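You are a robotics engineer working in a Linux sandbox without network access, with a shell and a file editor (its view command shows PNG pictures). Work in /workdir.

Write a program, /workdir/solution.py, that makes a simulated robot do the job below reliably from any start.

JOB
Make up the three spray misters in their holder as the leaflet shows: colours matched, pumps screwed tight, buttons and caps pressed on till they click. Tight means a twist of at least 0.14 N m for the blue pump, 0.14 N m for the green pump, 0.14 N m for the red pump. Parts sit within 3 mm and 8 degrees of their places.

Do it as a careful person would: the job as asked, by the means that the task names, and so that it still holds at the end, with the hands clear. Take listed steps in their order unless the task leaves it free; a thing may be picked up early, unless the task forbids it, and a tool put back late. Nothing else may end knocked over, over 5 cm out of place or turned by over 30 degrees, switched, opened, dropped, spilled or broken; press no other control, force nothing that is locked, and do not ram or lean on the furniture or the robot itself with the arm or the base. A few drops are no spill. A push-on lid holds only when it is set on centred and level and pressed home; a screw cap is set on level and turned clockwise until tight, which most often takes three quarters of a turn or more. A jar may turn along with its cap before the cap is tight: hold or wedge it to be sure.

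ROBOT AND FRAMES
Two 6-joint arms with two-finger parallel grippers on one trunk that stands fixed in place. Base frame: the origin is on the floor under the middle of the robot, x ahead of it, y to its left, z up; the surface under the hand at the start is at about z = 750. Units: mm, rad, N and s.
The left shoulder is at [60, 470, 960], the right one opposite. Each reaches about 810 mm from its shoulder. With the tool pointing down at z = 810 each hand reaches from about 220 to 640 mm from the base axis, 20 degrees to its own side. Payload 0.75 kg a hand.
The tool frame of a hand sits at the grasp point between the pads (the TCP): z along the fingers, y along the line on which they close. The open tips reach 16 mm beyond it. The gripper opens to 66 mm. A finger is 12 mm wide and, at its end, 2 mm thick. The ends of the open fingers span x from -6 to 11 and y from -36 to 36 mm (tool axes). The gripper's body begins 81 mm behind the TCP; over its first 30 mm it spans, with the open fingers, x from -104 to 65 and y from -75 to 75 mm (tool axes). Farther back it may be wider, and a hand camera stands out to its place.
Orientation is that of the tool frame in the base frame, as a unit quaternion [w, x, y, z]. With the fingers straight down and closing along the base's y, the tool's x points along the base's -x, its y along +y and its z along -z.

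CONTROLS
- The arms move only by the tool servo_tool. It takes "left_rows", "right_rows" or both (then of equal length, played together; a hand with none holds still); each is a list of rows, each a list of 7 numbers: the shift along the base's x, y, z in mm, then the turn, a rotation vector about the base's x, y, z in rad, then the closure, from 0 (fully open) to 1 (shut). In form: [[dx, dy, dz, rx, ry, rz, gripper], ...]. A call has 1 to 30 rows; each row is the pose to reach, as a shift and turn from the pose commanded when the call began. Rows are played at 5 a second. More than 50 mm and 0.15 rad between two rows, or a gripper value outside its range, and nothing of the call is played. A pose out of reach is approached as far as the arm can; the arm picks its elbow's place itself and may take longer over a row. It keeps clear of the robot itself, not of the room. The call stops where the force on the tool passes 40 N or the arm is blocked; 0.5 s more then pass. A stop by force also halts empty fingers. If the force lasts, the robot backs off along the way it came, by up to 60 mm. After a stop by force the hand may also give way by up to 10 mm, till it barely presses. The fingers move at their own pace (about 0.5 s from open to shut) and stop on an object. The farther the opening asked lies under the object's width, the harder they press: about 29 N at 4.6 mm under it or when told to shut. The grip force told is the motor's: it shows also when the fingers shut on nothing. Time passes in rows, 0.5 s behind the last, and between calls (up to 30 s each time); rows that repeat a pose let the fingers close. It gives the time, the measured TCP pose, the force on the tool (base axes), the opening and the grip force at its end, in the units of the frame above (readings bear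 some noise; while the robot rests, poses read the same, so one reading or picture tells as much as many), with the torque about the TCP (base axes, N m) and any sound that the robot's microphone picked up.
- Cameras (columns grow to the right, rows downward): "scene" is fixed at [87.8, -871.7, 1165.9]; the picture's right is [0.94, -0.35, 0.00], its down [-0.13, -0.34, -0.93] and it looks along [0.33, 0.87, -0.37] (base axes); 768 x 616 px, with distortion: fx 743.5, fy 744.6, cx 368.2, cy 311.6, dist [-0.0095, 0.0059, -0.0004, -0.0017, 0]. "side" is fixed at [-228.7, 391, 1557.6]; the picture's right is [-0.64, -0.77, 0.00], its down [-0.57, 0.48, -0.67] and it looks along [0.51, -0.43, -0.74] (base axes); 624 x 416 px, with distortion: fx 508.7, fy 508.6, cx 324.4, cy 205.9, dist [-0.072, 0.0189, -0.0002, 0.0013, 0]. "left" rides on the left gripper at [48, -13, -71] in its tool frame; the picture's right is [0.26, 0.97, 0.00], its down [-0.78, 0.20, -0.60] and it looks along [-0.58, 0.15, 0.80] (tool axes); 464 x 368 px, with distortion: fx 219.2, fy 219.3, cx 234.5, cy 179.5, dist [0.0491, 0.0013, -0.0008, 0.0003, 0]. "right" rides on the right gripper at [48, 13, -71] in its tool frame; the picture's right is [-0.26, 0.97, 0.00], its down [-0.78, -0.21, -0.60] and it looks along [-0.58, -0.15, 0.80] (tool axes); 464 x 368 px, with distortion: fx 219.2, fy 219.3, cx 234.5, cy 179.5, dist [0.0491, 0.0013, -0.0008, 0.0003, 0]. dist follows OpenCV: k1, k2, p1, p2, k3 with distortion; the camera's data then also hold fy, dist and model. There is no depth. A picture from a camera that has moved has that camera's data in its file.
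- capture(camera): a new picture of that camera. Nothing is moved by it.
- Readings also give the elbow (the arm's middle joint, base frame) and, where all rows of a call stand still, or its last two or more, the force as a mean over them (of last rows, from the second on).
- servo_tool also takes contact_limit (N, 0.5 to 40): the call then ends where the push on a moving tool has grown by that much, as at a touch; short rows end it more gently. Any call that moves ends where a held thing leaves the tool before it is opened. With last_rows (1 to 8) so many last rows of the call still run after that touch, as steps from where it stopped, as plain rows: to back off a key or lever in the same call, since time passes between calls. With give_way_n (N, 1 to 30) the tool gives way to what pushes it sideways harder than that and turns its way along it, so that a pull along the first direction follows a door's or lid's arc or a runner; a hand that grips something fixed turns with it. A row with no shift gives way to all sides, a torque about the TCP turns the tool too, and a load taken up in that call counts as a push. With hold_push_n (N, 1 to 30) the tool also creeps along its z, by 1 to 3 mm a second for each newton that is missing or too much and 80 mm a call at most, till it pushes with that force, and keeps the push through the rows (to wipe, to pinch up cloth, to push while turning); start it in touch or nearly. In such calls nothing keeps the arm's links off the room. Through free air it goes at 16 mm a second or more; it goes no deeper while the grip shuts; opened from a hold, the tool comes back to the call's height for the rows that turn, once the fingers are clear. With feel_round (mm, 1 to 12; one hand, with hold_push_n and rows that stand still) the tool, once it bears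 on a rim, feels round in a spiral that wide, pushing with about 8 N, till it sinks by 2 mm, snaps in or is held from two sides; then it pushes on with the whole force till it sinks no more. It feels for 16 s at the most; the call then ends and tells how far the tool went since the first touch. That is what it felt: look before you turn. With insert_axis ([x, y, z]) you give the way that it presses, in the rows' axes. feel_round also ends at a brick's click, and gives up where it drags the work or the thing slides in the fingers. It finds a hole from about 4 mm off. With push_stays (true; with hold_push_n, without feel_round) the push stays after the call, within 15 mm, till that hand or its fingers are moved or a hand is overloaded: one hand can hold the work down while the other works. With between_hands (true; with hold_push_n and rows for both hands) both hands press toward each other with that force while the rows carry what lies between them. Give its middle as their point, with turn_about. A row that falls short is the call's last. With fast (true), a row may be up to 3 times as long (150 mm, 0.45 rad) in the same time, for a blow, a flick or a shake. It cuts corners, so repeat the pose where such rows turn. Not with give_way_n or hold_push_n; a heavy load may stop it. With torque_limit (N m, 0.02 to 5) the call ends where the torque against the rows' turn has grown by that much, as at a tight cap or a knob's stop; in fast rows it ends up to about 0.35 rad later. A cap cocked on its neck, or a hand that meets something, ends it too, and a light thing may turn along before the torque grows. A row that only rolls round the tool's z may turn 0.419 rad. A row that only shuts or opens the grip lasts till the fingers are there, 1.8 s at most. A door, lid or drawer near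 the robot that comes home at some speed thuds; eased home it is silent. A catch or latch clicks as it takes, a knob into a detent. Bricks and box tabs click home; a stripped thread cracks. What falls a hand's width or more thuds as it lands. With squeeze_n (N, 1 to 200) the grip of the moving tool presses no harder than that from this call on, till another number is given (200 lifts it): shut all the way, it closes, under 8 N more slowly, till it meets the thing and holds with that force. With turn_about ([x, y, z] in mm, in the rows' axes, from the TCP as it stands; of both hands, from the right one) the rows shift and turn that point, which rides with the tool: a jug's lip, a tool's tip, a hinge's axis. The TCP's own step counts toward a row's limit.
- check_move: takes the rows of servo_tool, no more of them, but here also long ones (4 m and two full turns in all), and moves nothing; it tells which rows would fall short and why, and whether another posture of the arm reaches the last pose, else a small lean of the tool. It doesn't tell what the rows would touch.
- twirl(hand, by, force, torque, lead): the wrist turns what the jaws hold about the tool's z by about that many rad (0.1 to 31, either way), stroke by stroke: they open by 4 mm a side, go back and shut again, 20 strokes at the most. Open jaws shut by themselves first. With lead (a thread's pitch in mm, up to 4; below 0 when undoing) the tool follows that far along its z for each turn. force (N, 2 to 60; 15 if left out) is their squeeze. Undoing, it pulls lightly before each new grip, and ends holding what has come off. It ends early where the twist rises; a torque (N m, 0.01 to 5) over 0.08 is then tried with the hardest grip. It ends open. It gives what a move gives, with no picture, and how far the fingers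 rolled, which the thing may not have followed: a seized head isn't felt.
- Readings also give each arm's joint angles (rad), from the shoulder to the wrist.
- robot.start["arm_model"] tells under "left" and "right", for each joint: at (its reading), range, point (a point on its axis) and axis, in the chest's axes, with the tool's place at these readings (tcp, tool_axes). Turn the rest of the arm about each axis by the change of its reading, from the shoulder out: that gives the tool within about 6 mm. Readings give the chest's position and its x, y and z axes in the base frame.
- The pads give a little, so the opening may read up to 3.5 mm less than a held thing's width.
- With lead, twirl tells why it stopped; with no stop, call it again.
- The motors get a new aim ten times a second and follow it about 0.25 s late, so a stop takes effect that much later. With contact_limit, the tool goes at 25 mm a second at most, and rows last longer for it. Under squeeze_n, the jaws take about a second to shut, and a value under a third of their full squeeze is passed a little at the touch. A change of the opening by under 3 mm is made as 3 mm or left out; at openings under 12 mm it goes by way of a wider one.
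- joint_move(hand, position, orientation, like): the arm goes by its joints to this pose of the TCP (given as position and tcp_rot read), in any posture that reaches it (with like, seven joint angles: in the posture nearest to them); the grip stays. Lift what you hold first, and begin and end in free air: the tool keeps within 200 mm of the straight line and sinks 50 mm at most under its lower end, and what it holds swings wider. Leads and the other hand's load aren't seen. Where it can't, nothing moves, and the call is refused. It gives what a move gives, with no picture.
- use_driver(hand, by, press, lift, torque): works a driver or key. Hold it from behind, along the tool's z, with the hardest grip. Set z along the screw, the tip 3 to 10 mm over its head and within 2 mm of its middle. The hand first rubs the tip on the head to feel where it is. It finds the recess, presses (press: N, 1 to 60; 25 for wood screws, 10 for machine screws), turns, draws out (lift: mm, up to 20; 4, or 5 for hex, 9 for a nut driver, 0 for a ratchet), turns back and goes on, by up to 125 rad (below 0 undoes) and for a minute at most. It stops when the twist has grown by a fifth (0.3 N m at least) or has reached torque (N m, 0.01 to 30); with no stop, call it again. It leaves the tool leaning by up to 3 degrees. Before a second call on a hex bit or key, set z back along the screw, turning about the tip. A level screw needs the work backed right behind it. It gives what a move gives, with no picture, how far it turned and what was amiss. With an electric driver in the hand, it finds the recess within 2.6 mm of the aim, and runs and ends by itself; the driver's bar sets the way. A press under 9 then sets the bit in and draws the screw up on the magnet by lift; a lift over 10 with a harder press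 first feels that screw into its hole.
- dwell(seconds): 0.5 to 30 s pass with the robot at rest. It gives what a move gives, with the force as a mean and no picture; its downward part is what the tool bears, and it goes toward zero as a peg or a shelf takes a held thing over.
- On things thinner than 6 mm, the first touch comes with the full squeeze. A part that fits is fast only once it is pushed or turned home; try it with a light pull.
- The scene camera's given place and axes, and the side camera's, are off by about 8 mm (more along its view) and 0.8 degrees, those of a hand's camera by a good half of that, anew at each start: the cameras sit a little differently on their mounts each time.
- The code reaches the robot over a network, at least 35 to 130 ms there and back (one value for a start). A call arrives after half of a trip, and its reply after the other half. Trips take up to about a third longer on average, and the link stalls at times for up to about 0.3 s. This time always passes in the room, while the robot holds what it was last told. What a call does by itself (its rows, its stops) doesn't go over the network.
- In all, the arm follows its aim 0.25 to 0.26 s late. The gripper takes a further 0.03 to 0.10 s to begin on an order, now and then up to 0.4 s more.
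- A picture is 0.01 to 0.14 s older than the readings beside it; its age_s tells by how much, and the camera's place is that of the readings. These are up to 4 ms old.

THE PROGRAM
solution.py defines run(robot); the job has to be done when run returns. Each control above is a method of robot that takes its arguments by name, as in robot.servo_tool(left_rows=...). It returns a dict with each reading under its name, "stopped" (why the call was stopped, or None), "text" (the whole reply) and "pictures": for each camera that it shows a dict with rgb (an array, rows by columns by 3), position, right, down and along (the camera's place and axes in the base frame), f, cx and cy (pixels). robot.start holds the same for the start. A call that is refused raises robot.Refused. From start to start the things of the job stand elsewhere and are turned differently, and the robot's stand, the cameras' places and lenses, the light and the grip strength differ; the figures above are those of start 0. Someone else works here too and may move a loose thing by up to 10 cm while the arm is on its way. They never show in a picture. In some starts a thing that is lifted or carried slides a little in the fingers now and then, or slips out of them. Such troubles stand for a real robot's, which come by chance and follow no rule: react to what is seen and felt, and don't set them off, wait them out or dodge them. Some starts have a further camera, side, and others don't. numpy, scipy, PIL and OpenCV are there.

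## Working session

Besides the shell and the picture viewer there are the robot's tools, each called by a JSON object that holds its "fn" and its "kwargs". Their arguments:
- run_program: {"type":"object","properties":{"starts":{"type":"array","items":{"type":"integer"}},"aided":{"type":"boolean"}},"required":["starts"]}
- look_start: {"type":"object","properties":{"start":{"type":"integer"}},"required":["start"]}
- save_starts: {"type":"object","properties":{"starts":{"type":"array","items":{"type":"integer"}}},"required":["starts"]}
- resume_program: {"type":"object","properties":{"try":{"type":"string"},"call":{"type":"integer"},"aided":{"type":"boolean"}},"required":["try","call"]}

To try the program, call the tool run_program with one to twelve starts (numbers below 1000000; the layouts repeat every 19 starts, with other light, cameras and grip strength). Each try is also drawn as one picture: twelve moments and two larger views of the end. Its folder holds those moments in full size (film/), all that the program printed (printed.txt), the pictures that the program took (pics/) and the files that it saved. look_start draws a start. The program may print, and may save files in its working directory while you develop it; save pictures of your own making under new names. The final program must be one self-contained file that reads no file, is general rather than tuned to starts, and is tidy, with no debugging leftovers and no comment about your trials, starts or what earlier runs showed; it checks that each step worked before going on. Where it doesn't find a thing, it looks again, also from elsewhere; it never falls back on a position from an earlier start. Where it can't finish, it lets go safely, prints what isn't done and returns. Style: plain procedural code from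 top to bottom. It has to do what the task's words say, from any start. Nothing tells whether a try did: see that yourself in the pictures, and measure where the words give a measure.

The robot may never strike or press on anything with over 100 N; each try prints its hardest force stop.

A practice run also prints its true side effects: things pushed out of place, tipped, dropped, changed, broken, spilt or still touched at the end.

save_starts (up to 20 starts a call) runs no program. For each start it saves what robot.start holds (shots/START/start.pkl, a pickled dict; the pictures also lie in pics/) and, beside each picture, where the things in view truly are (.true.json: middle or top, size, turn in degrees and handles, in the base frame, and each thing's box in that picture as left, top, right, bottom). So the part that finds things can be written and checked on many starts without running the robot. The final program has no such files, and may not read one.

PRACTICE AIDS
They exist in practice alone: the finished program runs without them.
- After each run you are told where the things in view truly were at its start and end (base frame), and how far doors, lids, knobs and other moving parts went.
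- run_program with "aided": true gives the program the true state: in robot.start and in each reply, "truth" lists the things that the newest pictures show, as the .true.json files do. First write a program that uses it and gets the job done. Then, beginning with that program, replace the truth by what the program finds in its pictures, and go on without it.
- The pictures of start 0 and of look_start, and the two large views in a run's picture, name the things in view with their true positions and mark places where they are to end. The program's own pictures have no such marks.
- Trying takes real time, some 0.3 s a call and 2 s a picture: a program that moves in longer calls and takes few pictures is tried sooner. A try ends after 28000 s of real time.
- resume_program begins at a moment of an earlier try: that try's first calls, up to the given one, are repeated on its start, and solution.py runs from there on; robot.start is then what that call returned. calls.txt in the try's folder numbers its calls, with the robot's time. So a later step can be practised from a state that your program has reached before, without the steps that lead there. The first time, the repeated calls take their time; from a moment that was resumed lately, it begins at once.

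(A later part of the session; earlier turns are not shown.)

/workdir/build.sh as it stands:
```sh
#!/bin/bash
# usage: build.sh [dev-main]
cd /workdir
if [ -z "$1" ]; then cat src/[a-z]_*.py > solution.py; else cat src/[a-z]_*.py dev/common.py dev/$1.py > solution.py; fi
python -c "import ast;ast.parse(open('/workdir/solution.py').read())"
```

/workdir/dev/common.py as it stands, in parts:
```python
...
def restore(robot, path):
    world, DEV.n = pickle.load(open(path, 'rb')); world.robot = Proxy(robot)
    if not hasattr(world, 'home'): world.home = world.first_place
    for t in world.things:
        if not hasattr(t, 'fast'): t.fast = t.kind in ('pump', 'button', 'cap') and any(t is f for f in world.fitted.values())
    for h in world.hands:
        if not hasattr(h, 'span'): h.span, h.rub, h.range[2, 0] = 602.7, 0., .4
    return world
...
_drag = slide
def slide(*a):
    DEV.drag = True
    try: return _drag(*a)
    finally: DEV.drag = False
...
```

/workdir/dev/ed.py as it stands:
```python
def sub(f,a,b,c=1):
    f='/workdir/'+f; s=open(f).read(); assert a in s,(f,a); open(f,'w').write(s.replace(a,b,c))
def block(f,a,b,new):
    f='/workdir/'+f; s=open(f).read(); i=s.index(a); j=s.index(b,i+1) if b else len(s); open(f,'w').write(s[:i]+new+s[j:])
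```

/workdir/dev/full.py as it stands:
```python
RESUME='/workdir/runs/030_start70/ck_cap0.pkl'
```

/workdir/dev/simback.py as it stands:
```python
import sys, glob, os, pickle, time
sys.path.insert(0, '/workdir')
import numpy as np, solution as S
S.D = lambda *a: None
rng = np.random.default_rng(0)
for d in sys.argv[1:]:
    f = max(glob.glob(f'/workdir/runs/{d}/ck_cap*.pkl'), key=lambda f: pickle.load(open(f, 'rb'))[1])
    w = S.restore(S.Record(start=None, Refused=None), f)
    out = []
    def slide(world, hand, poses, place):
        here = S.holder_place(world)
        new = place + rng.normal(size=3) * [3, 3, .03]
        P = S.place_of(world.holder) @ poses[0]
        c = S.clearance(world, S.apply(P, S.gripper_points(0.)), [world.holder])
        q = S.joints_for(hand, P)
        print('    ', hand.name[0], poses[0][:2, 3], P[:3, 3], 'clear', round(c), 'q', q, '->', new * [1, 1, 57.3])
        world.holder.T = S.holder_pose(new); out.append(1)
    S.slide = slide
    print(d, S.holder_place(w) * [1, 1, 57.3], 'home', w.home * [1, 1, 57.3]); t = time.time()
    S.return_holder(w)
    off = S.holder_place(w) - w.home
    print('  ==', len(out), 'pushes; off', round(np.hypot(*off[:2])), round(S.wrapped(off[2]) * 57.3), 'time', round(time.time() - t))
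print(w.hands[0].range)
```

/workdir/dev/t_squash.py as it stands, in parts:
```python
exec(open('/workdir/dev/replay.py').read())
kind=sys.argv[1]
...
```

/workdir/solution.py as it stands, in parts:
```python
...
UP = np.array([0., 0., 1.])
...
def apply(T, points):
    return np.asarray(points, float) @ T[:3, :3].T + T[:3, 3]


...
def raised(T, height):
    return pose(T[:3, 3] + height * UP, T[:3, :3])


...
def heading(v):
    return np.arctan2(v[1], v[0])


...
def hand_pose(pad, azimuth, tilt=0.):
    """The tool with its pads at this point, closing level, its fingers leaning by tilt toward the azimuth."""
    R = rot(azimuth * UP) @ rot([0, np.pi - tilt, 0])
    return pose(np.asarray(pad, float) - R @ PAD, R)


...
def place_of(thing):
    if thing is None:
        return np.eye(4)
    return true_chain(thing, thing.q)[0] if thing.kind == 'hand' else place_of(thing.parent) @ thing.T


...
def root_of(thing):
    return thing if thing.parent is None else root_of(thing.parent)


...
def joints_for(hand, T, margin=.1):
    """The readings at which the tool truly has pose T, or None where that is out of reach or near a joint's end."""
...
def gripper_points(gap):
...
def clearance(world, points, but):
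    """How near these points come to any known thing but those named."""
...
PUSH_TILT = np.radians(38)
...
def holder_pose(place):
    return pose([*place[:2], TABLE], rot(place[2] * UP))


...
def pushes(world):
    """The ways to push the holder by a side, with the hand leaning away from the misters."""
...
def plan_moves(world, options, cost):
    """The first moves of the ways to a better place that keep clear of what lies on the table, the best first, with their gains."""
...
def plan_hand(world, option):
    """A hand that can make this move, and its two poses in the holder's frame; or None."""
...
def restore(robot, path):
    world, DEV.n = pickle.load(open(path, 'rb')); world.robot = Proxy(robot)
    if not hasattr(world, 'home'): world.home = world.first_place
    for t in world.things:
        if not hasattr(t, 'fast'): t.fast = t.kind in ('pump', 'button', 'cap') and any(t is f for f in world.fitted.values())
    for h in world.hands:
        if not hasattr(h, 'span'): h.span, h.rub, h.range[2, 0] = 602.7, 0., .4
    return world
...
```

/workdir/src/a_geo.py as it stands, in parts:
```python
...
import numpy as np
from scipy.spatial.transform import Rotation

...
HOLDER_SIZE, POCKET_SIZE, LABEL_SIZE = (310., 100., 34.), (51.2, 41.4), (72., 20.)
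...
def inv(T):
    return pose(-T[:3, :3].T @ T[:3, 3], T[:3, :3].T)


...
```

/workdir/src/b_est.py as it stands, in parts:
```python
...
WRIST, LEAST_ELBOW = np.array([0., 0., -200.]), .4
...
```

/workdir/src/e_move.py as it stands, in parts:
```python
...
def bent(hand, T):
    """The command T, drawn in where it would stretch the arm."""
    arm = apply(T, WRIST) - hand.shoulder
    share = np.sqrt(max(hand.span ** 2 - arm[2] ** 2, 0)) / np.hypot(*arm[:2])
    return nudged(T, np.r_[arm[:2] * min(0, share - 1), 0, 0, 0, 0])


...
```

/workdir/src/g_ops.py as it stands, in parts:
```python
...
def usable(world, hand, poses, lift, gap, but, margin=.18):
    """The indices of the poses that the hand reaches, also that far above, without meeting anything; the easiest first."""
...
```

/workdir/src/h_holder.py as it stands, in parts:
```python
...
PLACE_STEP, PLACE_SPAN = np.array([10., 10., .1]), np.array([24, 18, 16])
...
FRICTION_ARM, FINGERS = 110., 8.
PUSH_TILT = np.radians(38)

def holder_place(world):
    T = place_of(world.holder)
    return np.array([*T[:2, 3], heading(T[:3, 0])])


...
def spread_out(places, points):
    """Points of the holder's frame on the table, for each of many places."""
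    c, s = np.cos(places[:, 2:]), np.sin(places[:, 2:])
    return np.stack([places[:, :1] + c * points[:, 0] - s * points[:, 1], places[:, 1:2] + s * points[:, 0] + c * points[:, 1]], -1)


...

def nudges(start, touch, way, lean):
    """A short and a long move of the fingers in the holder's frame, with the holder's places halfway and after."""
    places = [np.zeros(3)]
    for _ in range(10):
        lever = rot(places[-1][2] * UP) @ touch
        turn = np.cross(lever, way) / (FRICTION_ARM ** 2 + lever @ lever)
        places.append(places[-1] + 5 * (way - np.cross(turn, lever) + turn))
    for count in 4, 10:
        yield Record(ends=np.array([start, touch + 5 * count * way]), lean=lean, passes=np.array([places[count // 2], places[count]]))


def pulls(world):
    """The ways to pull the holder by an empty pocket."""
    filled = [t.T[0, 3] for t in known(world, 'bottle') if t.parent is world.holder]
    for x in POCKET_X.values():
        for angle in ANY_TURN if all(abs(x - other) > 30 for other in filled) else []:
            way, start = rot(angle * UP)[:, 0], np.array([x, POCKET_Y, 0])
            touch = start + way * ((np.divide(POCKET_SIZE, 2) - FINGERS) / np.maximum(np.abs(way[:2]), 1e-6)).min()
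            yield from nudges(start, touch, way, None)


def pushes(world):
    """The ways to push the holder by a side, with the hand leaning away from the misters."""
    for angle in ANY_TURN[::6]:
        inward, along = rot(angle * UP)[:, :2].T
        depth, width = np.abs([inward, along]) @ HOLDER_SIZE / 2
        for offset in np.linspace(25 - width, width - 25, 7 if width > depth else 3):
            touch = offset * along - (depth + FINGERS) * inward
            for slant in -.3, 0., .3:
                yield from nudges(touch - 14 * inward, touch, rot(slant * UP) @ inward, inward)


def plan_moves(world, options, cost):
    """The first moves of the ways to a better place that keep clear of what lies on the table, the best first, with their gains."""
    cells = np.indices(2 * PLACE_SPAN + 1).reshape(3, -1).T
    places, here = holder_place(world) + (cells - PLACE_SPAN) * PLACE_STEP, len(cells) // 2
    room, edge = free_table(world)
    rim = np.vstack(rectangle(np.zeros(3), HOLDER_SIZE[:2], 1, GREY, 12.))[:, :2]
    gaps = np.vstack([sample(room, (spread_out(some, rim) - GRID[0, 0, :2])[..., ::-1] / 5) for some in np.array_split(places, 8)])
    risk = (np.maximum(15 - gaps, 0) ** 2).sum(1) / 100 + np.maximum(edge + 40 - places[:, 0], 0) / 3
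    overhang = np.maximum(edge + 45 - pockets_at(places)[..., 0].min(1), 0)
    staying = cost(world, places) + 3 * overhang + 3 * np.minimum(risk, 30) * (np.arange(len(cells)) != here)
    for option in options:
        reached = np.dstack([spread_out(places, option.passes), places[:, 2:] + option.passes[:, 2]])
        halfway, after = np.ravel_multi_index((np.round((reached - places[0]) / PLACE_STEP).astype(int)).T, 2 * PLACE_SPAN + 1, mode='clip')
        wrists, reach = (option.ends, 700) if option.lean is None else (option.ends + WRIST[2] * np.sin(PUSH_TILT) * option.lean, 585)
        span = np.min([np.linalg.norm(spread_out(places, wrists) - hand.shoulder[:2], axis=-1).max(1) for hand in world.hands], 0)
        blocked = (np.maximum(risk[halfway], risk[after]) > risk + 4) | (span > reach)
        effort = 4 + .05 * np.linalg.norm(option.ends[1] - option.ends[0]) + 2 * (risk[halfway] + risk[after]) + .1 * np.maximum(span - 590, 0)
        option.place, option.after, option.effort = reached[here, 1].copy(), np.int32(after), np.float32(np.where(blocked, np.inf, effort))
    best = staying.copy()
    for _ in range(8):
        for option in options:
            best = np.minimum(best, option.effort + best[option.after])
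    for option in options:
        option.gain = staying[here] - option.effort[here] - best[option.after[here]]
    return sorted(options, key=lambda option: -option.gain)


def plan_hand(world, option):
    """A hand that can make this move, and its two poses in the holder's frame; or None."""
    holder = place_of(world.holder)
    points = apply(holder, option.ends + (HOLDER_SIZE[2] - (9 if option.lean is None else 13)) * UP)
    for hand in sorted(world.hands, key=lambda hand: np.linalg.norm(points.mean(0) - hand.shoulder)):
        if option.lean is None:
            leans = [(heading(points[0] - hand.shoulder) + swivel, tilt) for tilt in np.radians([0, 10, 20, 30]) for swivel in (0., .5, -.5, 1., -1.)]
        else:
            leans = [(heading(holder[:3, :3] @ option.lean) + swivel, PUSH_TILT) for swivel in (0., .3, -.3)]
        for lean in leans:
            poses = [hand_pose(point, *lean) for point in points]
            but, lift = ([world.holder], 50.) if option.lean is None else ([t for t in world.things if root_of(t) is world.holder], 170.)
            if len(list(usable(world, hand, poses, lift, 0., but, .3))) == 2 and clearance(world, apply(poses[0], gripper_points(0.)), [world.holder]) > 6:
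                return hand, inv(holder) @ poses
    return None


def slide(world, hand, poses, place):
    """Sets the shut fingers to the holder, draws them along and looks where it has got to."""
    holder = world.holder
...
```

```bash
cd /workdir; cat > /tmp/dbg.py <<'EOF'
import sys, glob, pickle
sys.path.insert(0, '/workdir')
import numpy as np, solution as S
from solution import *
S.D = lambda *a: None
f = max(glob.glob(f'/workdir/runs/030_start75/ck_cap*.pkl'), key=lambda f: pickle.load(open(f, 'rb'))[1])
w = S.restore(S.Record(start=None, Refused=None), f)
print([(t.kind, place_of(t)[:2,3]) for t in w.things if t.parent is None], w.trays)
for pl in [(308.9,-13.5,-57),(372,22.5,-81.9),(409.6,23.4,-95)]:
  w.holder.T = holder_pose(np.array(pl)/[1,1,57.3])
  for o in plan_moves(w, list(pushes(w)), cost_off_home)[:6]:
    H = place_of(w.holder); pts = apply(H, o.ends + 21*UP)
    print(round(o.gain), o.ends[:, :2].ravel(), pts[:, :2].ravel(), plan_hand(w, o) is not None)
    for hand in w.hands:
        poses = [hand_pose(p, heading(H[:3,:3] @ o.lean), PUSH_TILT) for p in pts]
        print('     ', hand.name, [round(clearance(w, apply(T, gripper_points(0.)), [t for t in w.things if root_of(t) is w.holder])) for T in poses], [joints_for(hand, raised(T, h), 0.) for T in poses for h in (0, 170)])
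  print()
EOF
OMP_NUM_THREADS=1 python /tmp/dbg.py
```

```text
[('holder', array([308.9, -13.5])), ('cap', array([ 294. , -256.6])), ('rack', array([ 440.1, -309.1]))] {'pump': array([ 391.3, -310. ,  753.8]), 'tube': array([ 391.3, -310. ,  753.8]), 'button': array([ 391.3, -310. ,  753.8]), 'cap': array([ 391.3, -310. ,  753.8]), 'ring': array([329.9, 339.5, 753.7]), 'bottle': array([329.9, 339.5, 753.7])}
273 [-43.3 -72.  -49.2 -38.9] [224.9 -16.4 249.5   6.6] True
      left [50, 50] [array([ 1.5,  1. ,  1. , -0.6,  1.5,  2.2]), array([ 1.5,  0.8,  0.8, -0.6,  1.8,  2. ]), array([ 1.4,  0.9,  1.2, -0.6,  1.4,  2.2]), array([ 1.4,  0.7,  1. , -0.6,  1.7,  2. ])]
      right [50, 50] [array([ 1.4,  0.6,  1.9, -1.3,  0.5,  2. ]), array([ 1.4,  0.2,  1.8, -0.7,  0.8,  1.3]), array([ 1.4,  0.6,  1.8, -1.2,  0.5,  1.9]), array([ 1.4,  0.3,  1.7, -0.7,  0.8,  1.2])]
273 [-86.7 -72.  -92.6 -38.9] [201.3  20.  225.9  43. ] True
      left [50, 50] [array([ 1.5,  0.9,  1.3, -0.6,  1.4,  2.3]), array([ 1.5,  0.6,  1.1, -0.6,  1.7,  2.1]), array([ 1.5,  0.8,  1.4, -0.6,  1.3,  2.3]), array([ 1.5,  0.5,  1.3, -0.6,  1.6,  2.1])]
      right [50, 50] [array([ 1.5,  0.6,  1.8, -1.1,  0.5,  1.9]), array([ 1.5,  0.3,  1.7, -0.7,  0.8,  1.3]), array([ 1.5,  0.7,  1.7, -1.1,  0.5,  1.7]), array([ 1.5,  0.4,  1.6, -0.7,  0.8,  1.3])]
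273 [ -86.7  -72.  -101.4  -10.2] [201.3  20.  245.1  66. ] True
      left [50, 50] [array([ 1.5,  0.9,  1.3, -0.6,  1.4,  2.3]), array([ 1.5,  0.6,  1.1, -0.6,  1.7,  2.1]), array([ 1.4,  0.8,  1.5, -0.6,  1.2,  2.3]), array([ 1.4,  0.5,  1.4, -0.6,  1.6,  2.1])]
      right [50, 50] [array([ 1.5,  0.6,  1.8, -1.1,  0.5,  1.9]), array([ 1.5,  0.3,  1.7, -0.7,  0.8,  1.3]), array([ 1.4,  0.8,  1.5, -1. ,  0.6,  1.6]), array([ 1.4,  0.5,  1.4, -0.7,  0.9,  1.2])]
273 [-130.   -72.  -135.9  -38.9] [177.7  56.3 202.3  79.3] True
      left [50, 50] [array([ 1.6,  0.8,  1.5, -0.6,  1.3,  2.4]), array([ 1.6,  0.5,  1.4, -0.6,  1.6,  2.2]), array([ 1.5,  0.7,  1.6, -0.6,  1.2,  2.4]), array([ 1.5,  0.4,  1.5, -0.6,  1.6,  2.2])]
      right [50, 50] [array([ 1.6,  0.7,  1.6, -1. ,  0.6,  1.8]), array([ 1.6,  0.4,  1.5, -0.7,  0.9,  1.3]), array([ 1.5,  0.8,  1.5, -0.9,  0.6,  1.7]), array([ 1.5,  0.5,  1.4, -0.7,  0.9,  1.3])]
273 [-130.   -72.  -144.8  -10.2] [177.7  56.3 221.5 102.3] True
      left [50, 50] [array([ 1.6,  0.8,  1.5, -0.6,  1.3,  2.4]), array([ 1.6,  0.5,  1.4, -0.6,  1.6,  2.2]), array([ 1.5,  0.7,  1.7, -0.6,  1.2,  2.4]), array([ 1.5,  0.3,  1.6, -0.6,  1.5,  2.2])]
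      right [50, 50] [array([ 1.6,  0.7,  1.6, -1. ,  0.6,  1.8]), array([ 1.6,  0.4,  1.5, -0.7,  0.9,  1.3]), array([ 1.5,  0.8,  1.3, -0.9,  0.7,  1.5]), array([ 1.5,  0.6,  1.2, -0.6,  1. ,  1.2])]
273 [-43.3 -72.  -43.3 -38. ] [224.9 -16.4 253.4   2.1] True
      left [50, 50] [array([ 1.5,  1. ,  1. , -0.6,  1.5,  2.2]), array([ 1.5,  0.8,  0.8, -0.6,  1.8,  2. ]), array([ 1.4,  1. ,  1.1, -0.6,  1.4,  2.2]), array([ 1.4,  0.7,  1. , -0.6,  1.7,  2. ])]
      right [50, 50] [array([ 1.4,  0.6,  1.9, -1.3,  0.5,  2. ]), array([ 1.4,  0.2,  1.8, -0.7,  0.8,  1.3]), array([ 1.4,  0.6,  1.8, -1.2,  0.5,  1.9]), array([ 1.4,  0.3,  1.7, -0.7,  0.7,  1.2])]

109 [-130.  -72. -130.   -8.] [282.4 141.  345.7 150.1] True
      left [50, 50] [array([ 1.3,  0.5,  2.1, -1. ,  0.8,  2.3]), array([ 1.3,  0.1,  2. , -0.8,  1.1,  1.8]), array([ 1.2,  0.5,  2. , -1.1,  0.7,  2.2]), array([ 1.2,  0.1,  1.9, -0.8,  1. ,  1.7])]
      right [50, 50] [None, None, None, None]
108 [-130.   -72.  -144.8  -10.2] [282.4 141.  341.5 164.4] True
      left [50, 50] [array([ 1.3,  0.5,  2.1, -1. ,  0.8,  2.3]), array([ 1.3,  0.1,  2. , -0.8,  1.1,  1.8]), array([ 1.2,  0.5,  2.1, -1.2,  0.7,  2.3]), array([ 1.2,  0.1,  2. , -0.8,  1. ,  1.7])]
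      right [50, 50] [None, None, None, None]
105 [-86.7 -72.  -92.6 -38.9] [288.5  98.1 320.4 108.7] True
      left [50, 50] [array([ 1.3,  0.6,  1.9, -1. ,  0.8,  2.2]), array([ 1.3,  0.2,  1.8, -0.7,  1.2,  1.8]), array([ 1.3,  0.6,  1.9, -1. ,  0.8,  2.2]), array([ 1.3,  0.2,  1.8, -0.8,  1.1,  1.7])]
      right [50, 50] [array([ 1.4,  1. ,  1. , -0.8,  1. ,  1.6]), array([ 1.4,  0.8,  0.8, -0.7,  1.3,  1.4]), array([ 1.4,  1.1,  0.8, -0.7,  1.1,  1.5]), array([ 1.4,  1. ,  0.5, -0.6,  1.4,  1.3])]
105 [-130.   -72.  -124.1  -38.9] [282.4 141.  316.  139.9] True
      left [50, 50] [array([ 1.3,  0.5,  2.1, -1. ,  0.8,  2.3]), array([ 1.3,  0.1,  2. , -0.8,  1.1,  1.8]), array([ 1.2,  0.5,  2. , -1.1,  0.7,  2.3]), array([ 1.2,  0.1,  1.9, -0.8,  1.1,  1.8])]
      right [50, 50] [None, None, None, None]
105 [-130.   -72.  -135.9  -38.9] [282.4 141.  314.3 151.6] True
      left [50, 50] [array([ 1.3,  0.5,  2.1, -1. ,  0.8,  2.3]), array([ 1.3,  0.1,  2. , -0.8,  1.1,  1.8]), array([ 1.2,  0.5,  2.1, -1.1,  0.7,  2.3]), array([ 1.2,  0.1,  2. , -0.8,  1.1,  1.8])]
      right [50, 50] [None, None, None, None]
105 [-86.7 -72.  -86.7 -38. ] [288.5  98.1 322.2 102.9] True
      left [50, 50] [array([ 1.3,  0.6,  1.9, -1. ,  0.8,  2.2]), array([ 1.3,  0.2,  1.8, -0.7,  1.2,  1.8]), array([ 1.3,  0.6,  1.9, -1. ,  0.8,  2.2]), array([ 1.3,  0.2,  1.8, -0.8,  1.1,  1.7])]
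      right [50, 50] [array([ 1.4,  1. ,  1. , -0.8,  1. ,  1.6]), array([ 1.4,  0.8,  0.8, -0.7,  1.3,  1.4]), array([ 1.4,  1.1,  0.8, -0.7,  1. ,  1.5]), array([ 1.4,  0.9,  0.6, -0.6,  1.4,  1.3])]

120 [-177.    25.  -115.2   39.8] [449.9 197.6 459.3 134.7] True
      left [50, 50] [array([ 0.4,  0.6,  1.8,  1. ,  0.8, -2.1]), array([ 0.4,  0.3,  1.7,  0.7,  1.1, -1.6]), array([ 0.5,  0.7,  1.7,  1. ,  0.7, -1.9]), array([ 0.5,  0.4,  1.6,  0.7,  1. , -1.5])]
      right [50, 50] [None, None, None, None]
113 [-86.7 -72.  -92.6 -38.9] [345.4 116.  378.9 119. ] True
      left [50, 50] [array([ 1.2,  0.5,  2. , -1.2,  0.6,  2.1]), array([ 1.2,  0.2,  1.9, -0.8,  0.9,  1.5]), array([ 1.1,  0.6,  2. , -1.2,  0.6,  2. ]), array([ 1.1,  0.2,  1.9, -0.8,  0.8,  1.4])]
      right [50, 50] [None, None, None, None]
113 [-130.   -72.  -135.9  -38.9] [349.2 159.2 382.7 162.2] True
      left [50, 50] [array([ 1.1,  0.5,  2.2, -1.4,  0.5,  2.3]), array([ 1.1,  0. ,  2. , -0.8,  0.8,  1.5]), array([ 1. ,  0.5,  2.1, -1.4,  0.5,  2.2]), array([ 1. ,  0.1,  2. , -0.8,  0.8,  1.4])]
      right [50, 50] [None, None, None, None]
113 [-177.    25.  -143.9   19.1] [449.9 197.6 441.1 165.1] True
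      left [50, 50] [array([ 0.4,  0.6,  1.8,  1. ,  0.8, -2.1]), array([ 0.4,  0.3,  1.7,  0.7,  1.1, -1.6]), array([ 0.4,  0.6,  1.8,  1. ,  0.7, -2. ]), array([ 0.4,  0.3,  1.7,  0.7,  1. , -1.6])]
      right [50, 50] [None, None, None, None]
109 [-177.   -25.  -143.9  -30.9] [400.1 201.9 391.3 169.4] True
      left [50, 50] [array([ 0.4,  0.5,  2.1,  1.1,  0.7, -2.2]), array([ 0.4,  0.1,  1.9,  0.7,  1. , -1.7]), array([ 0.5,  0.5,  2. ,  1.1,  0.6, -2.2]), array([ 0.5,  0.1,  1.9,  0.7,  0.9, -1.6])]
      right [50, 50] [None, None, None, None]
109 [-177.   -25.  -143.9  -19.1] [400.1 201.9 403.1 168.4] True
      left [50, 50] [array([ 0.4,  0.5,  2.1,  1.1,  0.7, -2.2]), array([ 0.4,  0.1,  1.9,  0.7,  1. , -1.7]), array([ 0.5,  0.5,  2. ,  1.1,  0.7, -2.1]), array([ 0.5,  0.2,  1.9,  0.7,  1. , -1.6])]
      right [50, 50] [None, None, None, None]
```

```bash
cd /workdir; cat > /tmp/p.py <<'EOF'
import sys; sys.path.insert(0,'/workdir/dev')
from ed import *
block('src/h_holder.py','    for option in options:\n        reached','def plan_hand','''
    def at(values, cells):
        return map_coordinates(values.reshape(2 * PLACE_SPAN + 1), cells, order=1, mode='nearest')

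    for option in options:
        reached = np.dstack([spread_out(places, option.passes), places[:, 2:] + option.passes[:, 2]])
        halfway, option.after = np.float32((reached - places[0]) / PLACE_STEP).transpose(1, 2, 0).copy()
        risks = at(risk, halfway), at(risk, option.after)
        wrists, reach = (option.ends, 700) if option.lean is None else (option.ends + WRIST[2] * np.sin(PUSH_TILT) * option.lean, 580)
        span = np.min([np.linalg.norm(spread_out(places, wrists) - hand.shoulder[:2], axis=-1).max(1) for hand in world.hands], 0)
        effort = 4 + .05 * np.linalg.norm(option.ends[1] - option.ends[0]) + 2 * sum(risks) + .1 * np.maximum(span - 590, 0)
        option.place, option.effort = reached[here, 1].copy(), np.where((np.maximum(*risks) > risk + 4) | (span > reach), np.inf, effort)
    best = staying
    for _ in range(5):
        for option in options:
            best = np.minimum(best, option.effort + at(best, option.after))
    for option in options:
        option.gain = staying[here] - option.effort[here] - at(best, option.after[:, [here]])[0]
    return sorted(options, key=lambda option: -option.gain)


''')
sub('src/h_holder.py',"leans = [(heading(holder[:3, :3] @ option.lean) + swivel, PUSH_TILT) for swivel in (0., .3, -.3)]",
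  "leans = [(heading(holder[:3, :3] @ -option.lean) + swivel, -PUSH_TILT) for swivel in (0., .2, -.2)]")
sub('src/h_holder.py','np.radians(38)','np.radians(25)')
sub('src/h_holder.py','for slant in -.3, 0., .3:','for slant in -.4, 0., .4:')
sub('src/a_geo.py','from scipy.spatial','from scipy.ndimage import map_coordinates\nfrom scipy.spatial')
EOF
python /tmp/p.py; ./build.sh full; OMP_NUM_THREADS=1 python dev/simback.py 030_start70 030_start60 030_start75 030_start66
```

```text
030_start70 [ 306.9  -53.7 -106.8] home [ 479.7   92.8 -106.6]
     r [183.9   0. ] [ 253.9 -229.8  778.8] clear 30 q [0.8 0.2 2.6 1.6 0.1 1. ] -> [ 315.7   -9.2 -110.8]
     r [183.8 -23.6] [ 228.4 -172.6  778.8] clear 26 q [1.  0.3 2.5 1.4 0.1 1.4] -> [ 338.7   33.1 -112.2]
     r [183.8 -23.6] [ 247.5 -128.3  778.8] clear 26 q [1.  0.3 2.3 1.  0.1 1.9] -> [ 370.    75.8 -110.1]
     l [ 43.3 -78.9] [280.9  62.3 778.8] clear 34 q [ 1.2  0.5  1.9 -0.7  0.6 -1.6] -> [ 414.9   80.1 -106.9]
     l [ 43.3 -78.9] [326.7  61.6 778.8] clear 34 q [ 1.1  0.6  1.8 -0.6  0.6 -1.7] -> [ 456.2   88.4 -105.9]
  == 5 pushes; off 24 1 time 25
030_start60 [ 367.3 -135.7   86.9] home [ 491.4 -109.4   34.4]
     r [86.7 78.9] [293.1 -44.9 778.8] clear 25 q [ 1.3  0.7  1.6 -0.6  0.8 -1.4] -> [ 390.8 -130.2   73.5]
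     r [86.7 78.9] [339.8 -24.6 778.8] clear 25 q [ 1.2  0.8  1.3 -0.6  1.  -1.4] -> [ 418.7 -126.2   60.3]
     r [43.3 78.9] [371.6 -49.4 778.8] clear 25 q [ 1.1  0.9  1.2 -0.5  1.1 -1.3] -> [ 459.6 -138.4   50.1]
     r [-183.8   23.6] [ 323.7 -264.4  778.8] clear 25 q [0.6 0.3 2.5 1.3 0.2 1.3] -> [ 489.1 -105.7   42. ]
  == 4 pushes; off 4 8 time 20
030_start75 [308.9 -13.5 -57. ] home [ 367.4    3.4 -127.4]
     l [-86.7 -78.9] [195.5  16.2 778.8] clear 35 q [ 1.5  0.8  1.4 -0.4  1.2 -0.9] -> [322.8   6.  -69.6]
     l [-130.   -78.9] [203.4 100.3 778.8] clear 36 q [ 1.4  0.5  1.9 -0.6  0.9 -0.9] -> [331.9  20.2 -82.4]
     l [-130.   -78.9] [236.4 138.6 778.8] clear 36 q [ 1.3  0.4  2.1 -0.7  0.7 -1.1] -> [356.6  14.3 -93.7]
     r [131.4  78.8] [ 426.8 -121.8  778.8] clear 16 q [0.7 1.  1.  0.3 1.4 0.8] -> [ 337.5    5.4 -104.9]
     l [-86.7 -78.9] [283.4 109.4 778.8] clear 35 q [ 1.2  0.4  2.1 -0.8  0.5 -1.5] -> [ 368.6    3.3 -115.2]
  == 5 pushes; off 1 12 time 25
030_start66 [246.2  -5.4 -93.7] home [ 345.6   -4.5 -130.7]
     l [-43.3 -78.9] [170.2  43.  778.8] clear 34 q [ 1.5  0.6  1.8 -0.6  0.8 -1.2] -> [ 287.8    3.8 -104.1]
     l [-43.3 -78.9] [221.7  65.  778.8] clear 34 q [ 1.4  0.5  2.  -0.7  0.6 -1.3] -> [ 325.     8.2 -111.5]
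     l [-130.   -78.9] [299.1 158.  778.8] clear 35 q [ 1.1  0.4  2.3 -1.   0.3 -1.4] -> [ 347.5   -4.7 -122.8]
  == 3 pushes; off 2 8 time 16
[[-3.1  3.1]
 [-1.8  1.2]
 [ 0.4  3.1]
 [-3.1  3.1]
 [-1.8  2.2]
 [-3.1  3.1]]
```

```bash
cd /workdir; python - <<'EOF'
import pickle,glob,numpy as np
Q=np.array([m[6] for f in glob.glob('/workdir/runs/030_start*/moves.pkl') for m in pickle.load(open(f,'rb'))])
np.set_printoptions(precision=2,suppress=True)
print(np.percentile(Q,[0,.1,1,50,99,99.9,100],axis=0))
EOF
ls -d runs/*/ck_cap2.pkl | sed 's/.*runs\///; s/\/.*//' | awk -F_start '{print $2%19, $0}' | sort -n | awk '{a[$1]=$2} END{for(k in a) print k,a[k]}' | sort -n
```

```text
[[-0.18 -0.52  0.25 -0.48  0.01 -1.98]
 [-0.17 -0.5   0.51 -0.32  0.13 -1.96]
 [-0.09 -0.45  0.68 -0.22  0.33 -1.94]
 [ 0.93  0.51  1.37  0.01  1.23  0.02]
 [ 1.27  0.92  2.5   0.15  1.65  1.97]
 [ 1.33  1.01  2.66  0.47  1.93  2.01]
 [ 1.34  1.05  2.68  0.86  1.94  2.02]]
0 030_start57
1 030_start58
2 030_start59
3 030_start60
4 030_start61
5 022_start43
6 030_start63
7 030_start64
8 022_start65
9 030_start66
11 030_start68
12 022_start50
13 030_start70
15 030_start72
16 022_start54
17 022_start55
18 030_start75
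```

```bash
cd /workdir; cat > /tmp/p.py <<'EOF'
import sys; sys.path.insert(0,'/workdir/dev')
from ed import *
block('src/h_holder.py','        wrists, reach =','    best = staying\n','''        wrists = spread_out(places, option.ends + WRIST[2] * np.sin(PUSH_TILT) * option.lean)
        spans = np.array([np.linalg.norm(wrists - hand.shoulder[:2], axis=-1) for hand in world.hands])
        span = np.where(spans.min(2) < option.spans[0], 999, spans.max(2)).min(0)
        effort = 4 + .05 * np.linalg.norm(option.ends[1] - option.ends[0]) + 2 * sum(risks) + .1 * np.maximum(span - 590, 0)
        option.place, option.effort = reached[here, 1].copy(), np.where((np.maximum(*risks) > risk + 4) | (span > option.spans[1]), np.inf, effort)
''')
sub('src/h_holder.py','def nudges(start, touch, way, lean):\n    """A short and a long move of the fingers in the holder\'s frame, with the holder\'s places halfway and after."""',
 'def nudges(start, touch, way, lean, spans):\n    """A short and a long move of the fingers in the holder\'s frame, with the holder\'s places halfway and after.\n\n    The fingers point along lean; spans are the least and most that the wrist may be from its shoulder.\n    """')
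sub('src/h_holder.py','lean=lean, passes','lean=lean, spans=spans, passes')
sub('src/h_holder.py','nudges(start, touch, way, None)','nudges(start, touch, way, np.zeros(3), (0, 700))')
sub('src/h_holder.py','@ inward, inward)','@ inward, inward, (335, 580))')
block('src/h_holder.py','def plan_hand','def slide','''def plan_hand(world, option):
    """A hand that can make this move, and its two poses in the holder's frame; or None."""
    holder, pushing = place_of(world.holder), option.lean.any()
    points = apply(holder, option.ends + (HOLDER_SIZE[2] - (13 if pushing else 9)) * UP)
    but = [t for t in world.things if root_of(t) is world.holder] if pushing else [world.holder]
    for hand in sorted(world.hands, key=lambda hand: np.linalg.norm(points.mean(0) - hand.shoulder)):
        if pushing:
            leans = [(heading(holder[:3, :3] @ -option.lean) + swivel, -PUSH_TILT) for swivel in (0., .2, -.2)]
        else:
            leans = [(heading(points[0] - hand.shoulder) + swivel, tilt) for tilt in np.radians([0, 10, 20, 30]) for swivel in (0., .5, -.5, 1., -1.)]
        for lean in leans:
            poses = [hand_pose(point, *lean) for point in points]
            if len(list(usable(world, hand, poses, 170. if pushing else 50., 0., but, .3))) == 2 \\
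                    and (not pushing or min(joints_for(hand, T)[4] for T in poses) > LEAST_WRIST):
                return hand, inv(holder) @ poses
    return None


''')
sub('src/h_holder.py','PUSH_TILT = np.radians(25)\n','# A pushing hand leans by this much, and its wrist stays bent.\nPUSH_TILT, LEAST_WRIST = np.radians(25), .28\n')
sub('dev/common.py',"world.home = world.first_place\n","world.home = getattr(world, 'first_place', None)\n    if world.home is None: world.home = world.first_place = holder_place(pickle.load(open(os.path.dirname(path) + '/ck_survey.pkl', 'rb'))[0])\n")
EOF
python /tmp/p.py; ./build.sh full; (OMP_NUM_THREADS=1 python dev/simback.py 030_start{57,58,59,60,61,63,64,66,68} > /tmp/a.txt 2>&1 & OMP_NUM_THREADS=1 python dev/simback.py 030_start{70,72,75} 022_start{43,65,50,54,55} > /tmp/b.txt 2>&1; wait); cat /tmp/a.txt /tmp/b.txt | grep -v '^ \[' | cut -c1-130
```

```text
030_start57 [337.2 -29.2 -71.3] home [338.9 -29.  -71.2]
  == 0 pushes; off 2 0 time 5
030_start58 [338.3 -23.4 122.8] home [440.5  23.4 102. ]
     r [43.3 78.9] [248.5 -29.7 778.8] clear 25 q [ 1.3  0.5  1.9 -0.6  0.5 -1.9] -> [379.5  -6.4 116.2]
     l [43.3 78.9] [289.5  -2.3 778.8] clear 25 q [ 1.3  0.9  1.2 -0.5  1.2 -1.2] -> [408.9  16.7 106. ]
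     l [ 0.  78.9] [333.   -5.1 778.8] clear 25 q [ 1.2  0.9  1.2 -0.5  1.1 -1.4] -> [432.   25.1 104.8]
  == 3 pushes; off 9 3 time 18
030_start59 [377.1 -63.3 123.3] home [421.3 -33.7 123.7]
     r [ 1.4 78.8] [ 310.4 -105.4  778.8] clear 24 q [ 1.1  0.5  2.  -0.7  0.4 -1.8] -> [403.4 -27.5 118.9]
  == 1 pushes; off 19 -5 time 9
030_start60 [ 367.3 -135.7   86.9] home [ 491.4 -109.4   34.4]
     r [86.7 78.9] [293.1 -44.9 778.8] clear 25 q [ 1.3  0.7  1.6 -0.6  0.8 -1.4] -> [ 386.  -129.2   71.9]
     r [43.3 78.9] [324.5 -63.5 778.8] clear 25 q [ 1.2  0.7  1.5 -0.6  0.9 -1.3] -> [ 421.9 -133.6   60.5]
     l [130.   78.9] [417.1  18.5 778.8] clear 25 q [ 1.   0.8  1.4 -0.4  0.6 -2.4] -> [ 442.3 -130.2   47.8]
     r [-130.   -78.9] [ 413.4 -279.5  778.8] clear 36 q [0.4 0.6 1.7 0.4 1.  0.8] -> [446.6 -95.5  39.2]
     r [-43.3  78.9] [363.1 -61.6 778.8] clear 25 q [ 1.1  0.9  1.1 -0.5  1.3 -1. ] -> [ 494.3 -114.7   41. ]
  == 5 pushes; off 6 7 time 27
030_start61 [364.1 -75.2 148.5] home [391.1 -29.6 149.9]
     r [-44.7  78.8] [ 361.  -165.7  778.8] clear 23 q [0.7 0.4 2.1 0.8 0.3 1.8] -> [377.9 -35.4 156.6]
  == 1 pushes; off 14 7 time 9
030_start63 [338.1 -70.2 -77. ] home [ 401.   -64.4 -100.5]
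     l [-86.7 -78.9] [241.6  -3.5 778.8] clear 34 q [ 1.4  0.8  1.4 -0.5  1.1 -1.3] -> [357.8 -56.8 -90.2]
     l [-86.7 -78.9] [279.1  30.1 778.8] clear 34 q [ 1.3  0.7  1.6 -0.6  0.8 -1.5] -> [ 391.2  -66.2 -100.9]
  == 2 pushes; off 10 0 time 13
030_start64 [ 371.2 -121.4  -74.2] home [ 457.9 -118.1  -85.3]
     r [-43.3 -78.9] [ 283.4 -101.2  778.8] clear 35 q [ 1.2  0.5  2.  -0.8  0.5 -1.5] -> [ 413.3 -117.   -80.6]
     r [-86.7 -78.9] [321.2 -44.5 778.8] clear 35 q [ 1.2  0.7  1.7 -0.6  0.7 -1.6] -> [ 450.8 -125.3  -89.3]
  == 2 pushes; off 10 -4 time 14
030_start66 [246.2  -5.4 -93.7] home [ 345.6   -4.5 -130.7]
     l [-43.3 -78.9] [170.2  43.  778.8] clear 34 q [ 1.5  0.6  1.8 -0.6  0.8 -1.2] -> [ 287.8    3.8 -104.1]
     l [-86.7 -78.9] [232.3 107.  778.8] clear 34 q [ 1.3  0.4  2.1 -0.8  0.5 -1.3] -> [ 313.5   10.2 -113.6]
     l [-86.7 -78.9] [275.9 121.2 778.8] clear 34 q [ 1.2  0.4  2.2 -0.9  0.4 -1.5] -> [ 345.5   11.7 -125.9]
  == 3 pushes; off 16 5 time 18
030_start68 [346.  -70.6 -83.7] home [376.3 -65.1 -95.1]
     l [-86.7 -78.9] [258.    6.8 778.8] clear 36 q [ 1.4  0.7  1.5 -0.6  0.9 -1.4] -> [352.5 -66.6 -87.7]
  == 1 pushes; off 24 7 time 9
[[-3.1  3.1]
030_start70 [ 306.9  -53.7 -106.8] home [ 479.7   92.8 -106.6]
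     r [130.   78.9] [ 345.1 -200.9  778.8] clear 24 q [0.6 0.6 1.7 0.3 1.1 0.7] -> [ 300.6  -40.4 -109.2]
     l [-130.   -78.9] [268.7 108.3 778.8] clear 35 q [ 1.2  0.4  2.1 -0.8  0.5 -1.5] -> [ 319.7  -38.3 -121.1]
     r [130.   78.9] [ 320.2 -190.4  778.8] clear 24 q [0.7 0.5 1.9 0.5 0.9 0.9] -> [ 316.7    0.5 -131.5]
     r [130.   78.9] [ 289.7 -149.2  778.8] clear 24 q [0.8 0.5 1.9 0.6 0.8 1.1] -> [ 312.6   35.3 -140.7]
     r [183.9   0. ] [170.3 -81.3 778.8] clear 30 q [ 1.5  0.4  2.2 -0.9  0.3 -1.5] -> [ 343.9   59.7 -137.7]
     r [183.8  23.6] [223.9 -81.5 778.8] clear 26 q [ 1.4  0.4  2.1 -0.9  0.3 -1.6] -> [ 372.9   86.2 -131.4]
     l [130.  -78.9] [227.8  40.8 778.8] clear 34 q [ 1.3  0.5  1.9 -0.7  0.4 -1.9] -> [ 410.6   93.5 -122.4]
     l [ 86.7 -78.9] [297.5  62.6 778.8] clear 34 q [ 1.1  0.5  1.9 -0.6  0.4 -1.9] -> [ 457.5   95.9 -114. ]
  == 8 pushes; off 22 -7 time 40
030_start72 [319.2  38.6 130. ] home [414.2  94.9 130.3]
     l [-0.  78.9] [258.7 -12.1 778.8] clear 25 q [ 1.3  1.   1.  -0.4  1.4 -1. ] -> [360.2  71.  128.7]
     l [43.3 78.9] [271.5  55.5 778.8] clear 24 q [ 1.3  0.8  1.4 -0.5  1.2 -0.9] -> [405.6  79.2 125.9]
  == 2 pushes; off 18 -4 time 14
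030_start75 [308.9 -13.5 -57. ] home [ 367.4    3.4 -127.4]
     l [-86.7 -78.9] [195.5  16.2 778.8] clear 35 q [ 1.5  0.8  1.4 -0.4  1.2 -0.9] -> [322.5   6.7 -70.2]
     l [-130.   -78.9] [204.3 102.4 778.8] clear 36 q [ 1.4  0.5  1.9 -0.6  0.9 -1. ] -> [336.4  22.  -82.2]
     l [-130.   -78.9] [240.5 140.1 778.8] clear 36 q [ 1.3  0.4  2.1 -0.7  0.7 -1.1] -> [357.6  15.3 -92.7]
     l [-130.   -78.9] [284.9 148.9 778.8] clear 36 q [ 1.2  0.4  2.2 -0.8  0.5 -1.3] -> [ 383.6    1.  -102. ]
     l [-130.   -78.9] [333.5 144.6 778.8] clear 36 q [ 1.   0.4  2.1 -0.8  0.4 -1.6] -> [ 395.     4.9 -106.6]
     l [-183.9   25. ] [471.5 174.  778.8] clear 30 q [0.5 0.7 1.6 0.5 0.9 1.4] -> [ 389.5   -7.3 -105.8]
     r [88.  78.8] [ 441.3 -113.5  778.8] clear 19 q [0.6 1.  1.  0.4 1.4 1. ] -> [ 367.    14.9 -116.6]
  == 7 pushes; off 12 11 time 36
022_start43 [ 287.1  -63.8 -115.2] home [ 336.3  -62.7 -127.3]
     l [-43.3 -78.9] [234.1   9.  778.8] clear 35 q [ 1.4  0.6  1.7 -0.6  0.6 -1.7] -> [ 321.   -71.1 -124.8]
  == 1 pushes; off 18 2 time 9
022_start65 [345.2 -69.2 -92.2] home [495.7  46.1  -8.1]
     l [-130.   -78.9] [271.4  63.8 778.8] clear 36 q [ 1.3  0.6  1.8 -0.7  0.7 -1.4] -> [348.3 -65.2 -96.5]
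     l [-86.7 -78.9] [279.7  29.9 778.8] clear 35 q [ 1.3  0.7  1.6 -0.7  0.8 -1.5] -> [ 376.5  -63.2 -110.6]
     r [43.3 78.9] [ 435.2 -131.5  778.8] clear 18 q [0.6 1.  1.  0.4 1.5 0.8] -> [ 342.3  -30.2 -110.7]
     r [130.  -78.9] [ 222.5 -123.9  778.8] clear 34 q [ 1.3  0.5  2.  -0.6  0.9 -1. ] -> [364.8 -28.2 -99.3]
     r [183.9  25. ] [ 359.9 -213.8  778.8] clear 30 q [0.5 0.4 2.1 0.9 0.5 1.5] -> [371.8  25.1 -96.2]
     r [130.  -78.9] [279.4 -95.7 778.8] clear 34 q [ 1.2  0.5  1.9 -0.7  0.8 -1.3] -> [388.1  32.3 -83.1]
     r [130.  -78.9] [ 325.4 -106.3  778.8] clear 34 q [ 1.1  0.5  1.9 -0.7  0.6 -1.6] -> [411.8  42.5 -68. ]
     r [ 86.7 -78.9] [371.  -67.4 778.8] clear 35 q [ 1.   0.6  1.7 -0.5  0.5 -2.1] -> [434.5  42.1 -53.5]
     r [ 85.3 -78.8] [421.9 -73.3 778.8] clear 30 q [ 0.9  0.7  1.6 -0.4  0.5 -2.4] -> [460.   56.4 -40.3]
     l [-130.    78.9] [411.9 200.6 778.8] clear 24 q [0.5 0.7 1.6 0.4 1.  1.1] -> [463.1  18.9 -32.9]
     l [-130.    78.9] [396.9 155.8 778.8] clear 24 q [0.6 0.7 1.6 0.5 0.9 1.2] -> [453.   16.7 -26.9]
     r [ 43.3 -78.9] [455.9 -73.3 778.8] clear 36 q [0.7 0.7 1.5 0.3 0.6 2.5] -> [481.9  43.3 -13.2]
  == 12 pushes; off 14 -5 time 58
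022_start50 [328.5 -66.7  76.2] home [456.9  -6.9  72.2]
     r [-130.   -78.9] [ 374.1 -211.8  778.8] clear 32 q [0.6 0.6 1.7 0.3 1.1 0.6] -> [310.4 -29.6  66.2]
     r [-86.7  78.9] [203.2 -77.1 778.8] clear 25 q [ 1.5  0.6  1.8 -0.5  0.9 -1. ] -> [349.9 -18.2  75.7]
     l [ 0.  78.9] [273.4   1.2 778.8] clear 25 q [ 1.3  0.7  1.6 -0.6  0.7 -1.7] -> [398.5 -16.8  68.9]
     r [-43.3  78.9] [309.3 -28.9 778.8] clear 24 q [ 1.3  0.8  1.4 -0.5  1.  -1.3] -> [443.1 -10.   73.7]
  == 4 pushes; off 14 2 time 21
022_start54 [ 271.3  -54.6 -105.2] home [ 354.9  -34.6 -142.4]
     l [-43.3 -78.9] [206.4   7.9 778.8] clear 34 q [ 1.4  0.6  1.7 -0.6  0.8 -1.5] -> [ 308.9  -58.6 -114.5]
     l [-43.3 -78.9] [255.   13.6 778.8] clear 34 q [ 1.3  0.6  1.7 -0.6  0.7 -1.8] -> [ 342.7  -67.6 -124.2]
     r [128.6  78.8] [ 335.6 -218.2  778.8] clear 13 q [0.6 0.5 1.9 0.4 1.  0.6] -> [ 330.9  -30.1 -134.4]
  == 3 pushes; off 24 8 time 17
022_start55 [312.1 -26.5 -57.8] home [ 383.8   24.8 -100.1]
     l [-86.7 -78.9] [199.1   4.7 778.8] clear 34 q [ 1.4  0.8  1.3 -0.4  1.2 -1. ] -> [344.6 -18.2 -68.8]
     l [-86.7 -78.9] [239.7  34.1 778.8] clear 34 q [ 1.4  0.7  1.6 -0.5  1.  -1.1] -> [367.3  -3.4 -79.3]
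     l [-130.   -78.9] [265.5 109.6 778.8] clear 36 q [ 1.3  0.5  2.  -0.7  0.8 -1.2] -> [383.9  11.7 -89.8]
  == 3 pushes; off 13 10 time 17
[[-3.1  3.1]
```

```bash
cd /workdir; echo "RESUME='/workdir/runs/030_start66/ck_cap0.pkl'" > dev/full.py; ./build.sh full
```

```text
(no output)
```

{"fn": "resume_program", "kwargs": {"try": "030_start66", "call": 1288, "aided": true}}

```text
start 66: the program ran to its end; ended at 1656 s after 86 calls; force stops 0; side effects: none; picture: runs/033_start66/film.png
truly, at the start (base frame, mm): bottle holder middle [343.0, -5.0, 767.0], turned -131.0 degrees; blue bottle middle [420.0, 267.0, 814.0], turned -80.0 degrees; blue neck ring middle [317.0, 339.0, 758.0], turned -88.0 degrees; dip tube middle [426.0, -232.0, 818.0], turned -87.0 degrees; green bottle middle [414.0, 419.0, 814.0], turned -94.0 degrees; green neck ring middle [320.0, 269.0, 758.0], turned -88.0 degrees; dip tube middle [429.0, -291.0, 818.0], turned -87.0 degrees; red bottle middle [417.0, 343.0, 814.0], turned -85.0 degrees; red neck ring middle [314.0, 409.0, 758.0], turned -88.0 degrees; dip tube middle [432.0, -351.0, 818.0], turned -87.0 degrees; blue pump middle [370.0, -224.0, 772.0], turned -87.0 degrees; spray button middle [322.0, -227.0, 761.0], turned -87.0 degrees; dust cap middle [280.0, -251.0, 769.0], turned -87.0 degrees; green pump middle [378.0, -364.0, 772.0], turned -87.0 degrees; spray button middle [325.0, -287.0, 761.0], turned -87.0 degrees; dust cap middle [283.0, -311.0, 769.0], turned -87.0 degrees
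truly, at the end (base frame, mm): bottle holder middle [243.0, -5.0, 767.0], turned -94.0 degrees; blue bottle middle [254.0, 94.0, 822.0], turned -95.0 degrees; blue neck ring middle [254.0, 94.0, 860.0], turned -120.0 degrees; green bottle middle [248.0, -5.0, 822.0], turned -93.0 degrees; green neck ring middle [249.0, -5.0, 860.0], turned -122.0 degrees; red bottle middle [241.0, -105.0, 822.0], turned -94.0 degrees; red neck ring middle [242.0, -105.0, 860.0], turned -156.0 degrees; dip tube middle [241.0, -106.0, 827.0], turned -39.0 degrees; blue pump middle [254.0, 94.0, 886.0], turned -29.0 degrees; spray button middle [241.0, -105.0, 905.0], turned -71.0 degrees; dust cap middle [241.0, -105.0, 902.0], turned -68.0 degrees; green pump middle [248.0, -5.0, 886.0], turned -29.0 degrees; spray button middle [248.0, -5.0, 905.0], turned -49.0 degrees; dust cap middle [254.0, 94.0, 902.0], turned -54.0 degrees; red pump middle [241.0, -105.0, 886.0], turned -25.0 degrees; spray button middle [254.0, 94.0, 905.0], turned -63.0 degrees
holder: it found no way there; nothing moved
holder: it found no way there; nothing moved
holder: it found no way there; nothing moved
holder: it found no way there; nothing moved
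holder: it found no way there; nothing moved
holder: it found no way there; nothing moved
holder: it found no way there; nothing moved
gave up at the holder
The three misters are made up.
calls 1374 real 161
```

```bash
cd /workdir; sed -n '/CHECKPOINT return/,$p' runs/033_start66/log.txt | grep -v " step " | cut -c1-180 | head -100
```

```text
[1343] CHECKPOINT return
[1343] DRAG left [-43.3 -72.  -62.8 -11.9] 253 [263.1]
[1346] TEXT servo_tool t: 1583.6 left hand out of reach, approached as far as the arm can: row 4 (row 4: the arm would meet the robot's body; short by 9.0 mm and 0.0 rad)
[1347] SETBACK holder it found no way there; nothing moved
[1349] DRAG left [-43.3 -72.  -62.8 -11.9] 253 [263.1]
[1350] TEXT servo_tool t: 1594.2 left hand out of reach, approached as far as the arm can: row 7 (row 7: the arm would meet the robot's body; short by 5.0 mm and 0.0 rad)
[1351] SETBACK holder it found no way there; nothing moved
[1353] DRAG left [-43.3 -72.  -62.8 -11.9] 253 [263.1]
[1354] TEXT servo_tool t: 1604.8 left hand out of reach, approached as far as the arm can: row 7 (row 7: the arm would meet the robot's body; short by 8.0 mm and 0.0 rad)
[1355] SETBACK holder it found no way there; nothing moved
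[1357] DRAG left [-43.3 -72.  -62.8 -11.9] 253 [263.1]
[1358] TEXT servo_tool t: 1615.3 left hand out of reach, approached as far as the arm can: row 7 (row 7: the arm would meet the robot's body; short by 7.0 mm and 0.0 rad)
[1359] SETBACK holder it found no way there; nothing moved
[1361] DRAG left [-43.3 -72.  -62.8 -11.9] 253 [263.1]
[1362] TEXT servo_tool t: 1625.9 left hand out of reach, approached as far as the arm can: row 7 (row 7: the arm would meet the robot's body; short by 6.0 mm and 0.0 rad)
[1363] SETBACK holder it found no way there; nothing moved
[1365] DRAG left [-43.3 -72.  -62.8 -11.9] 253 [263.1]
[1366] TEXT servo_tool t: 1636.5 left hand out of reach, approached as far as the arm can: row 7 (row 7: the arm would meet the robot's body; short by 7.0 mm and 0.0 rad)
[1367] SETBACK holder it found no way there; nothing moved
[1369] DRAG left [-43.3 -72.  -62.8 -11.9] 253 [263.1]
[1370] TEXT servo_tool t: 1647.0 left hand out of reach, approached as far as the arm can: row 7 (row 7: the arm would meet the robot's body; short by 5.0 mm and 0.0 rad)
[1371] SETBACK holder it found no way there; nothing moved
```

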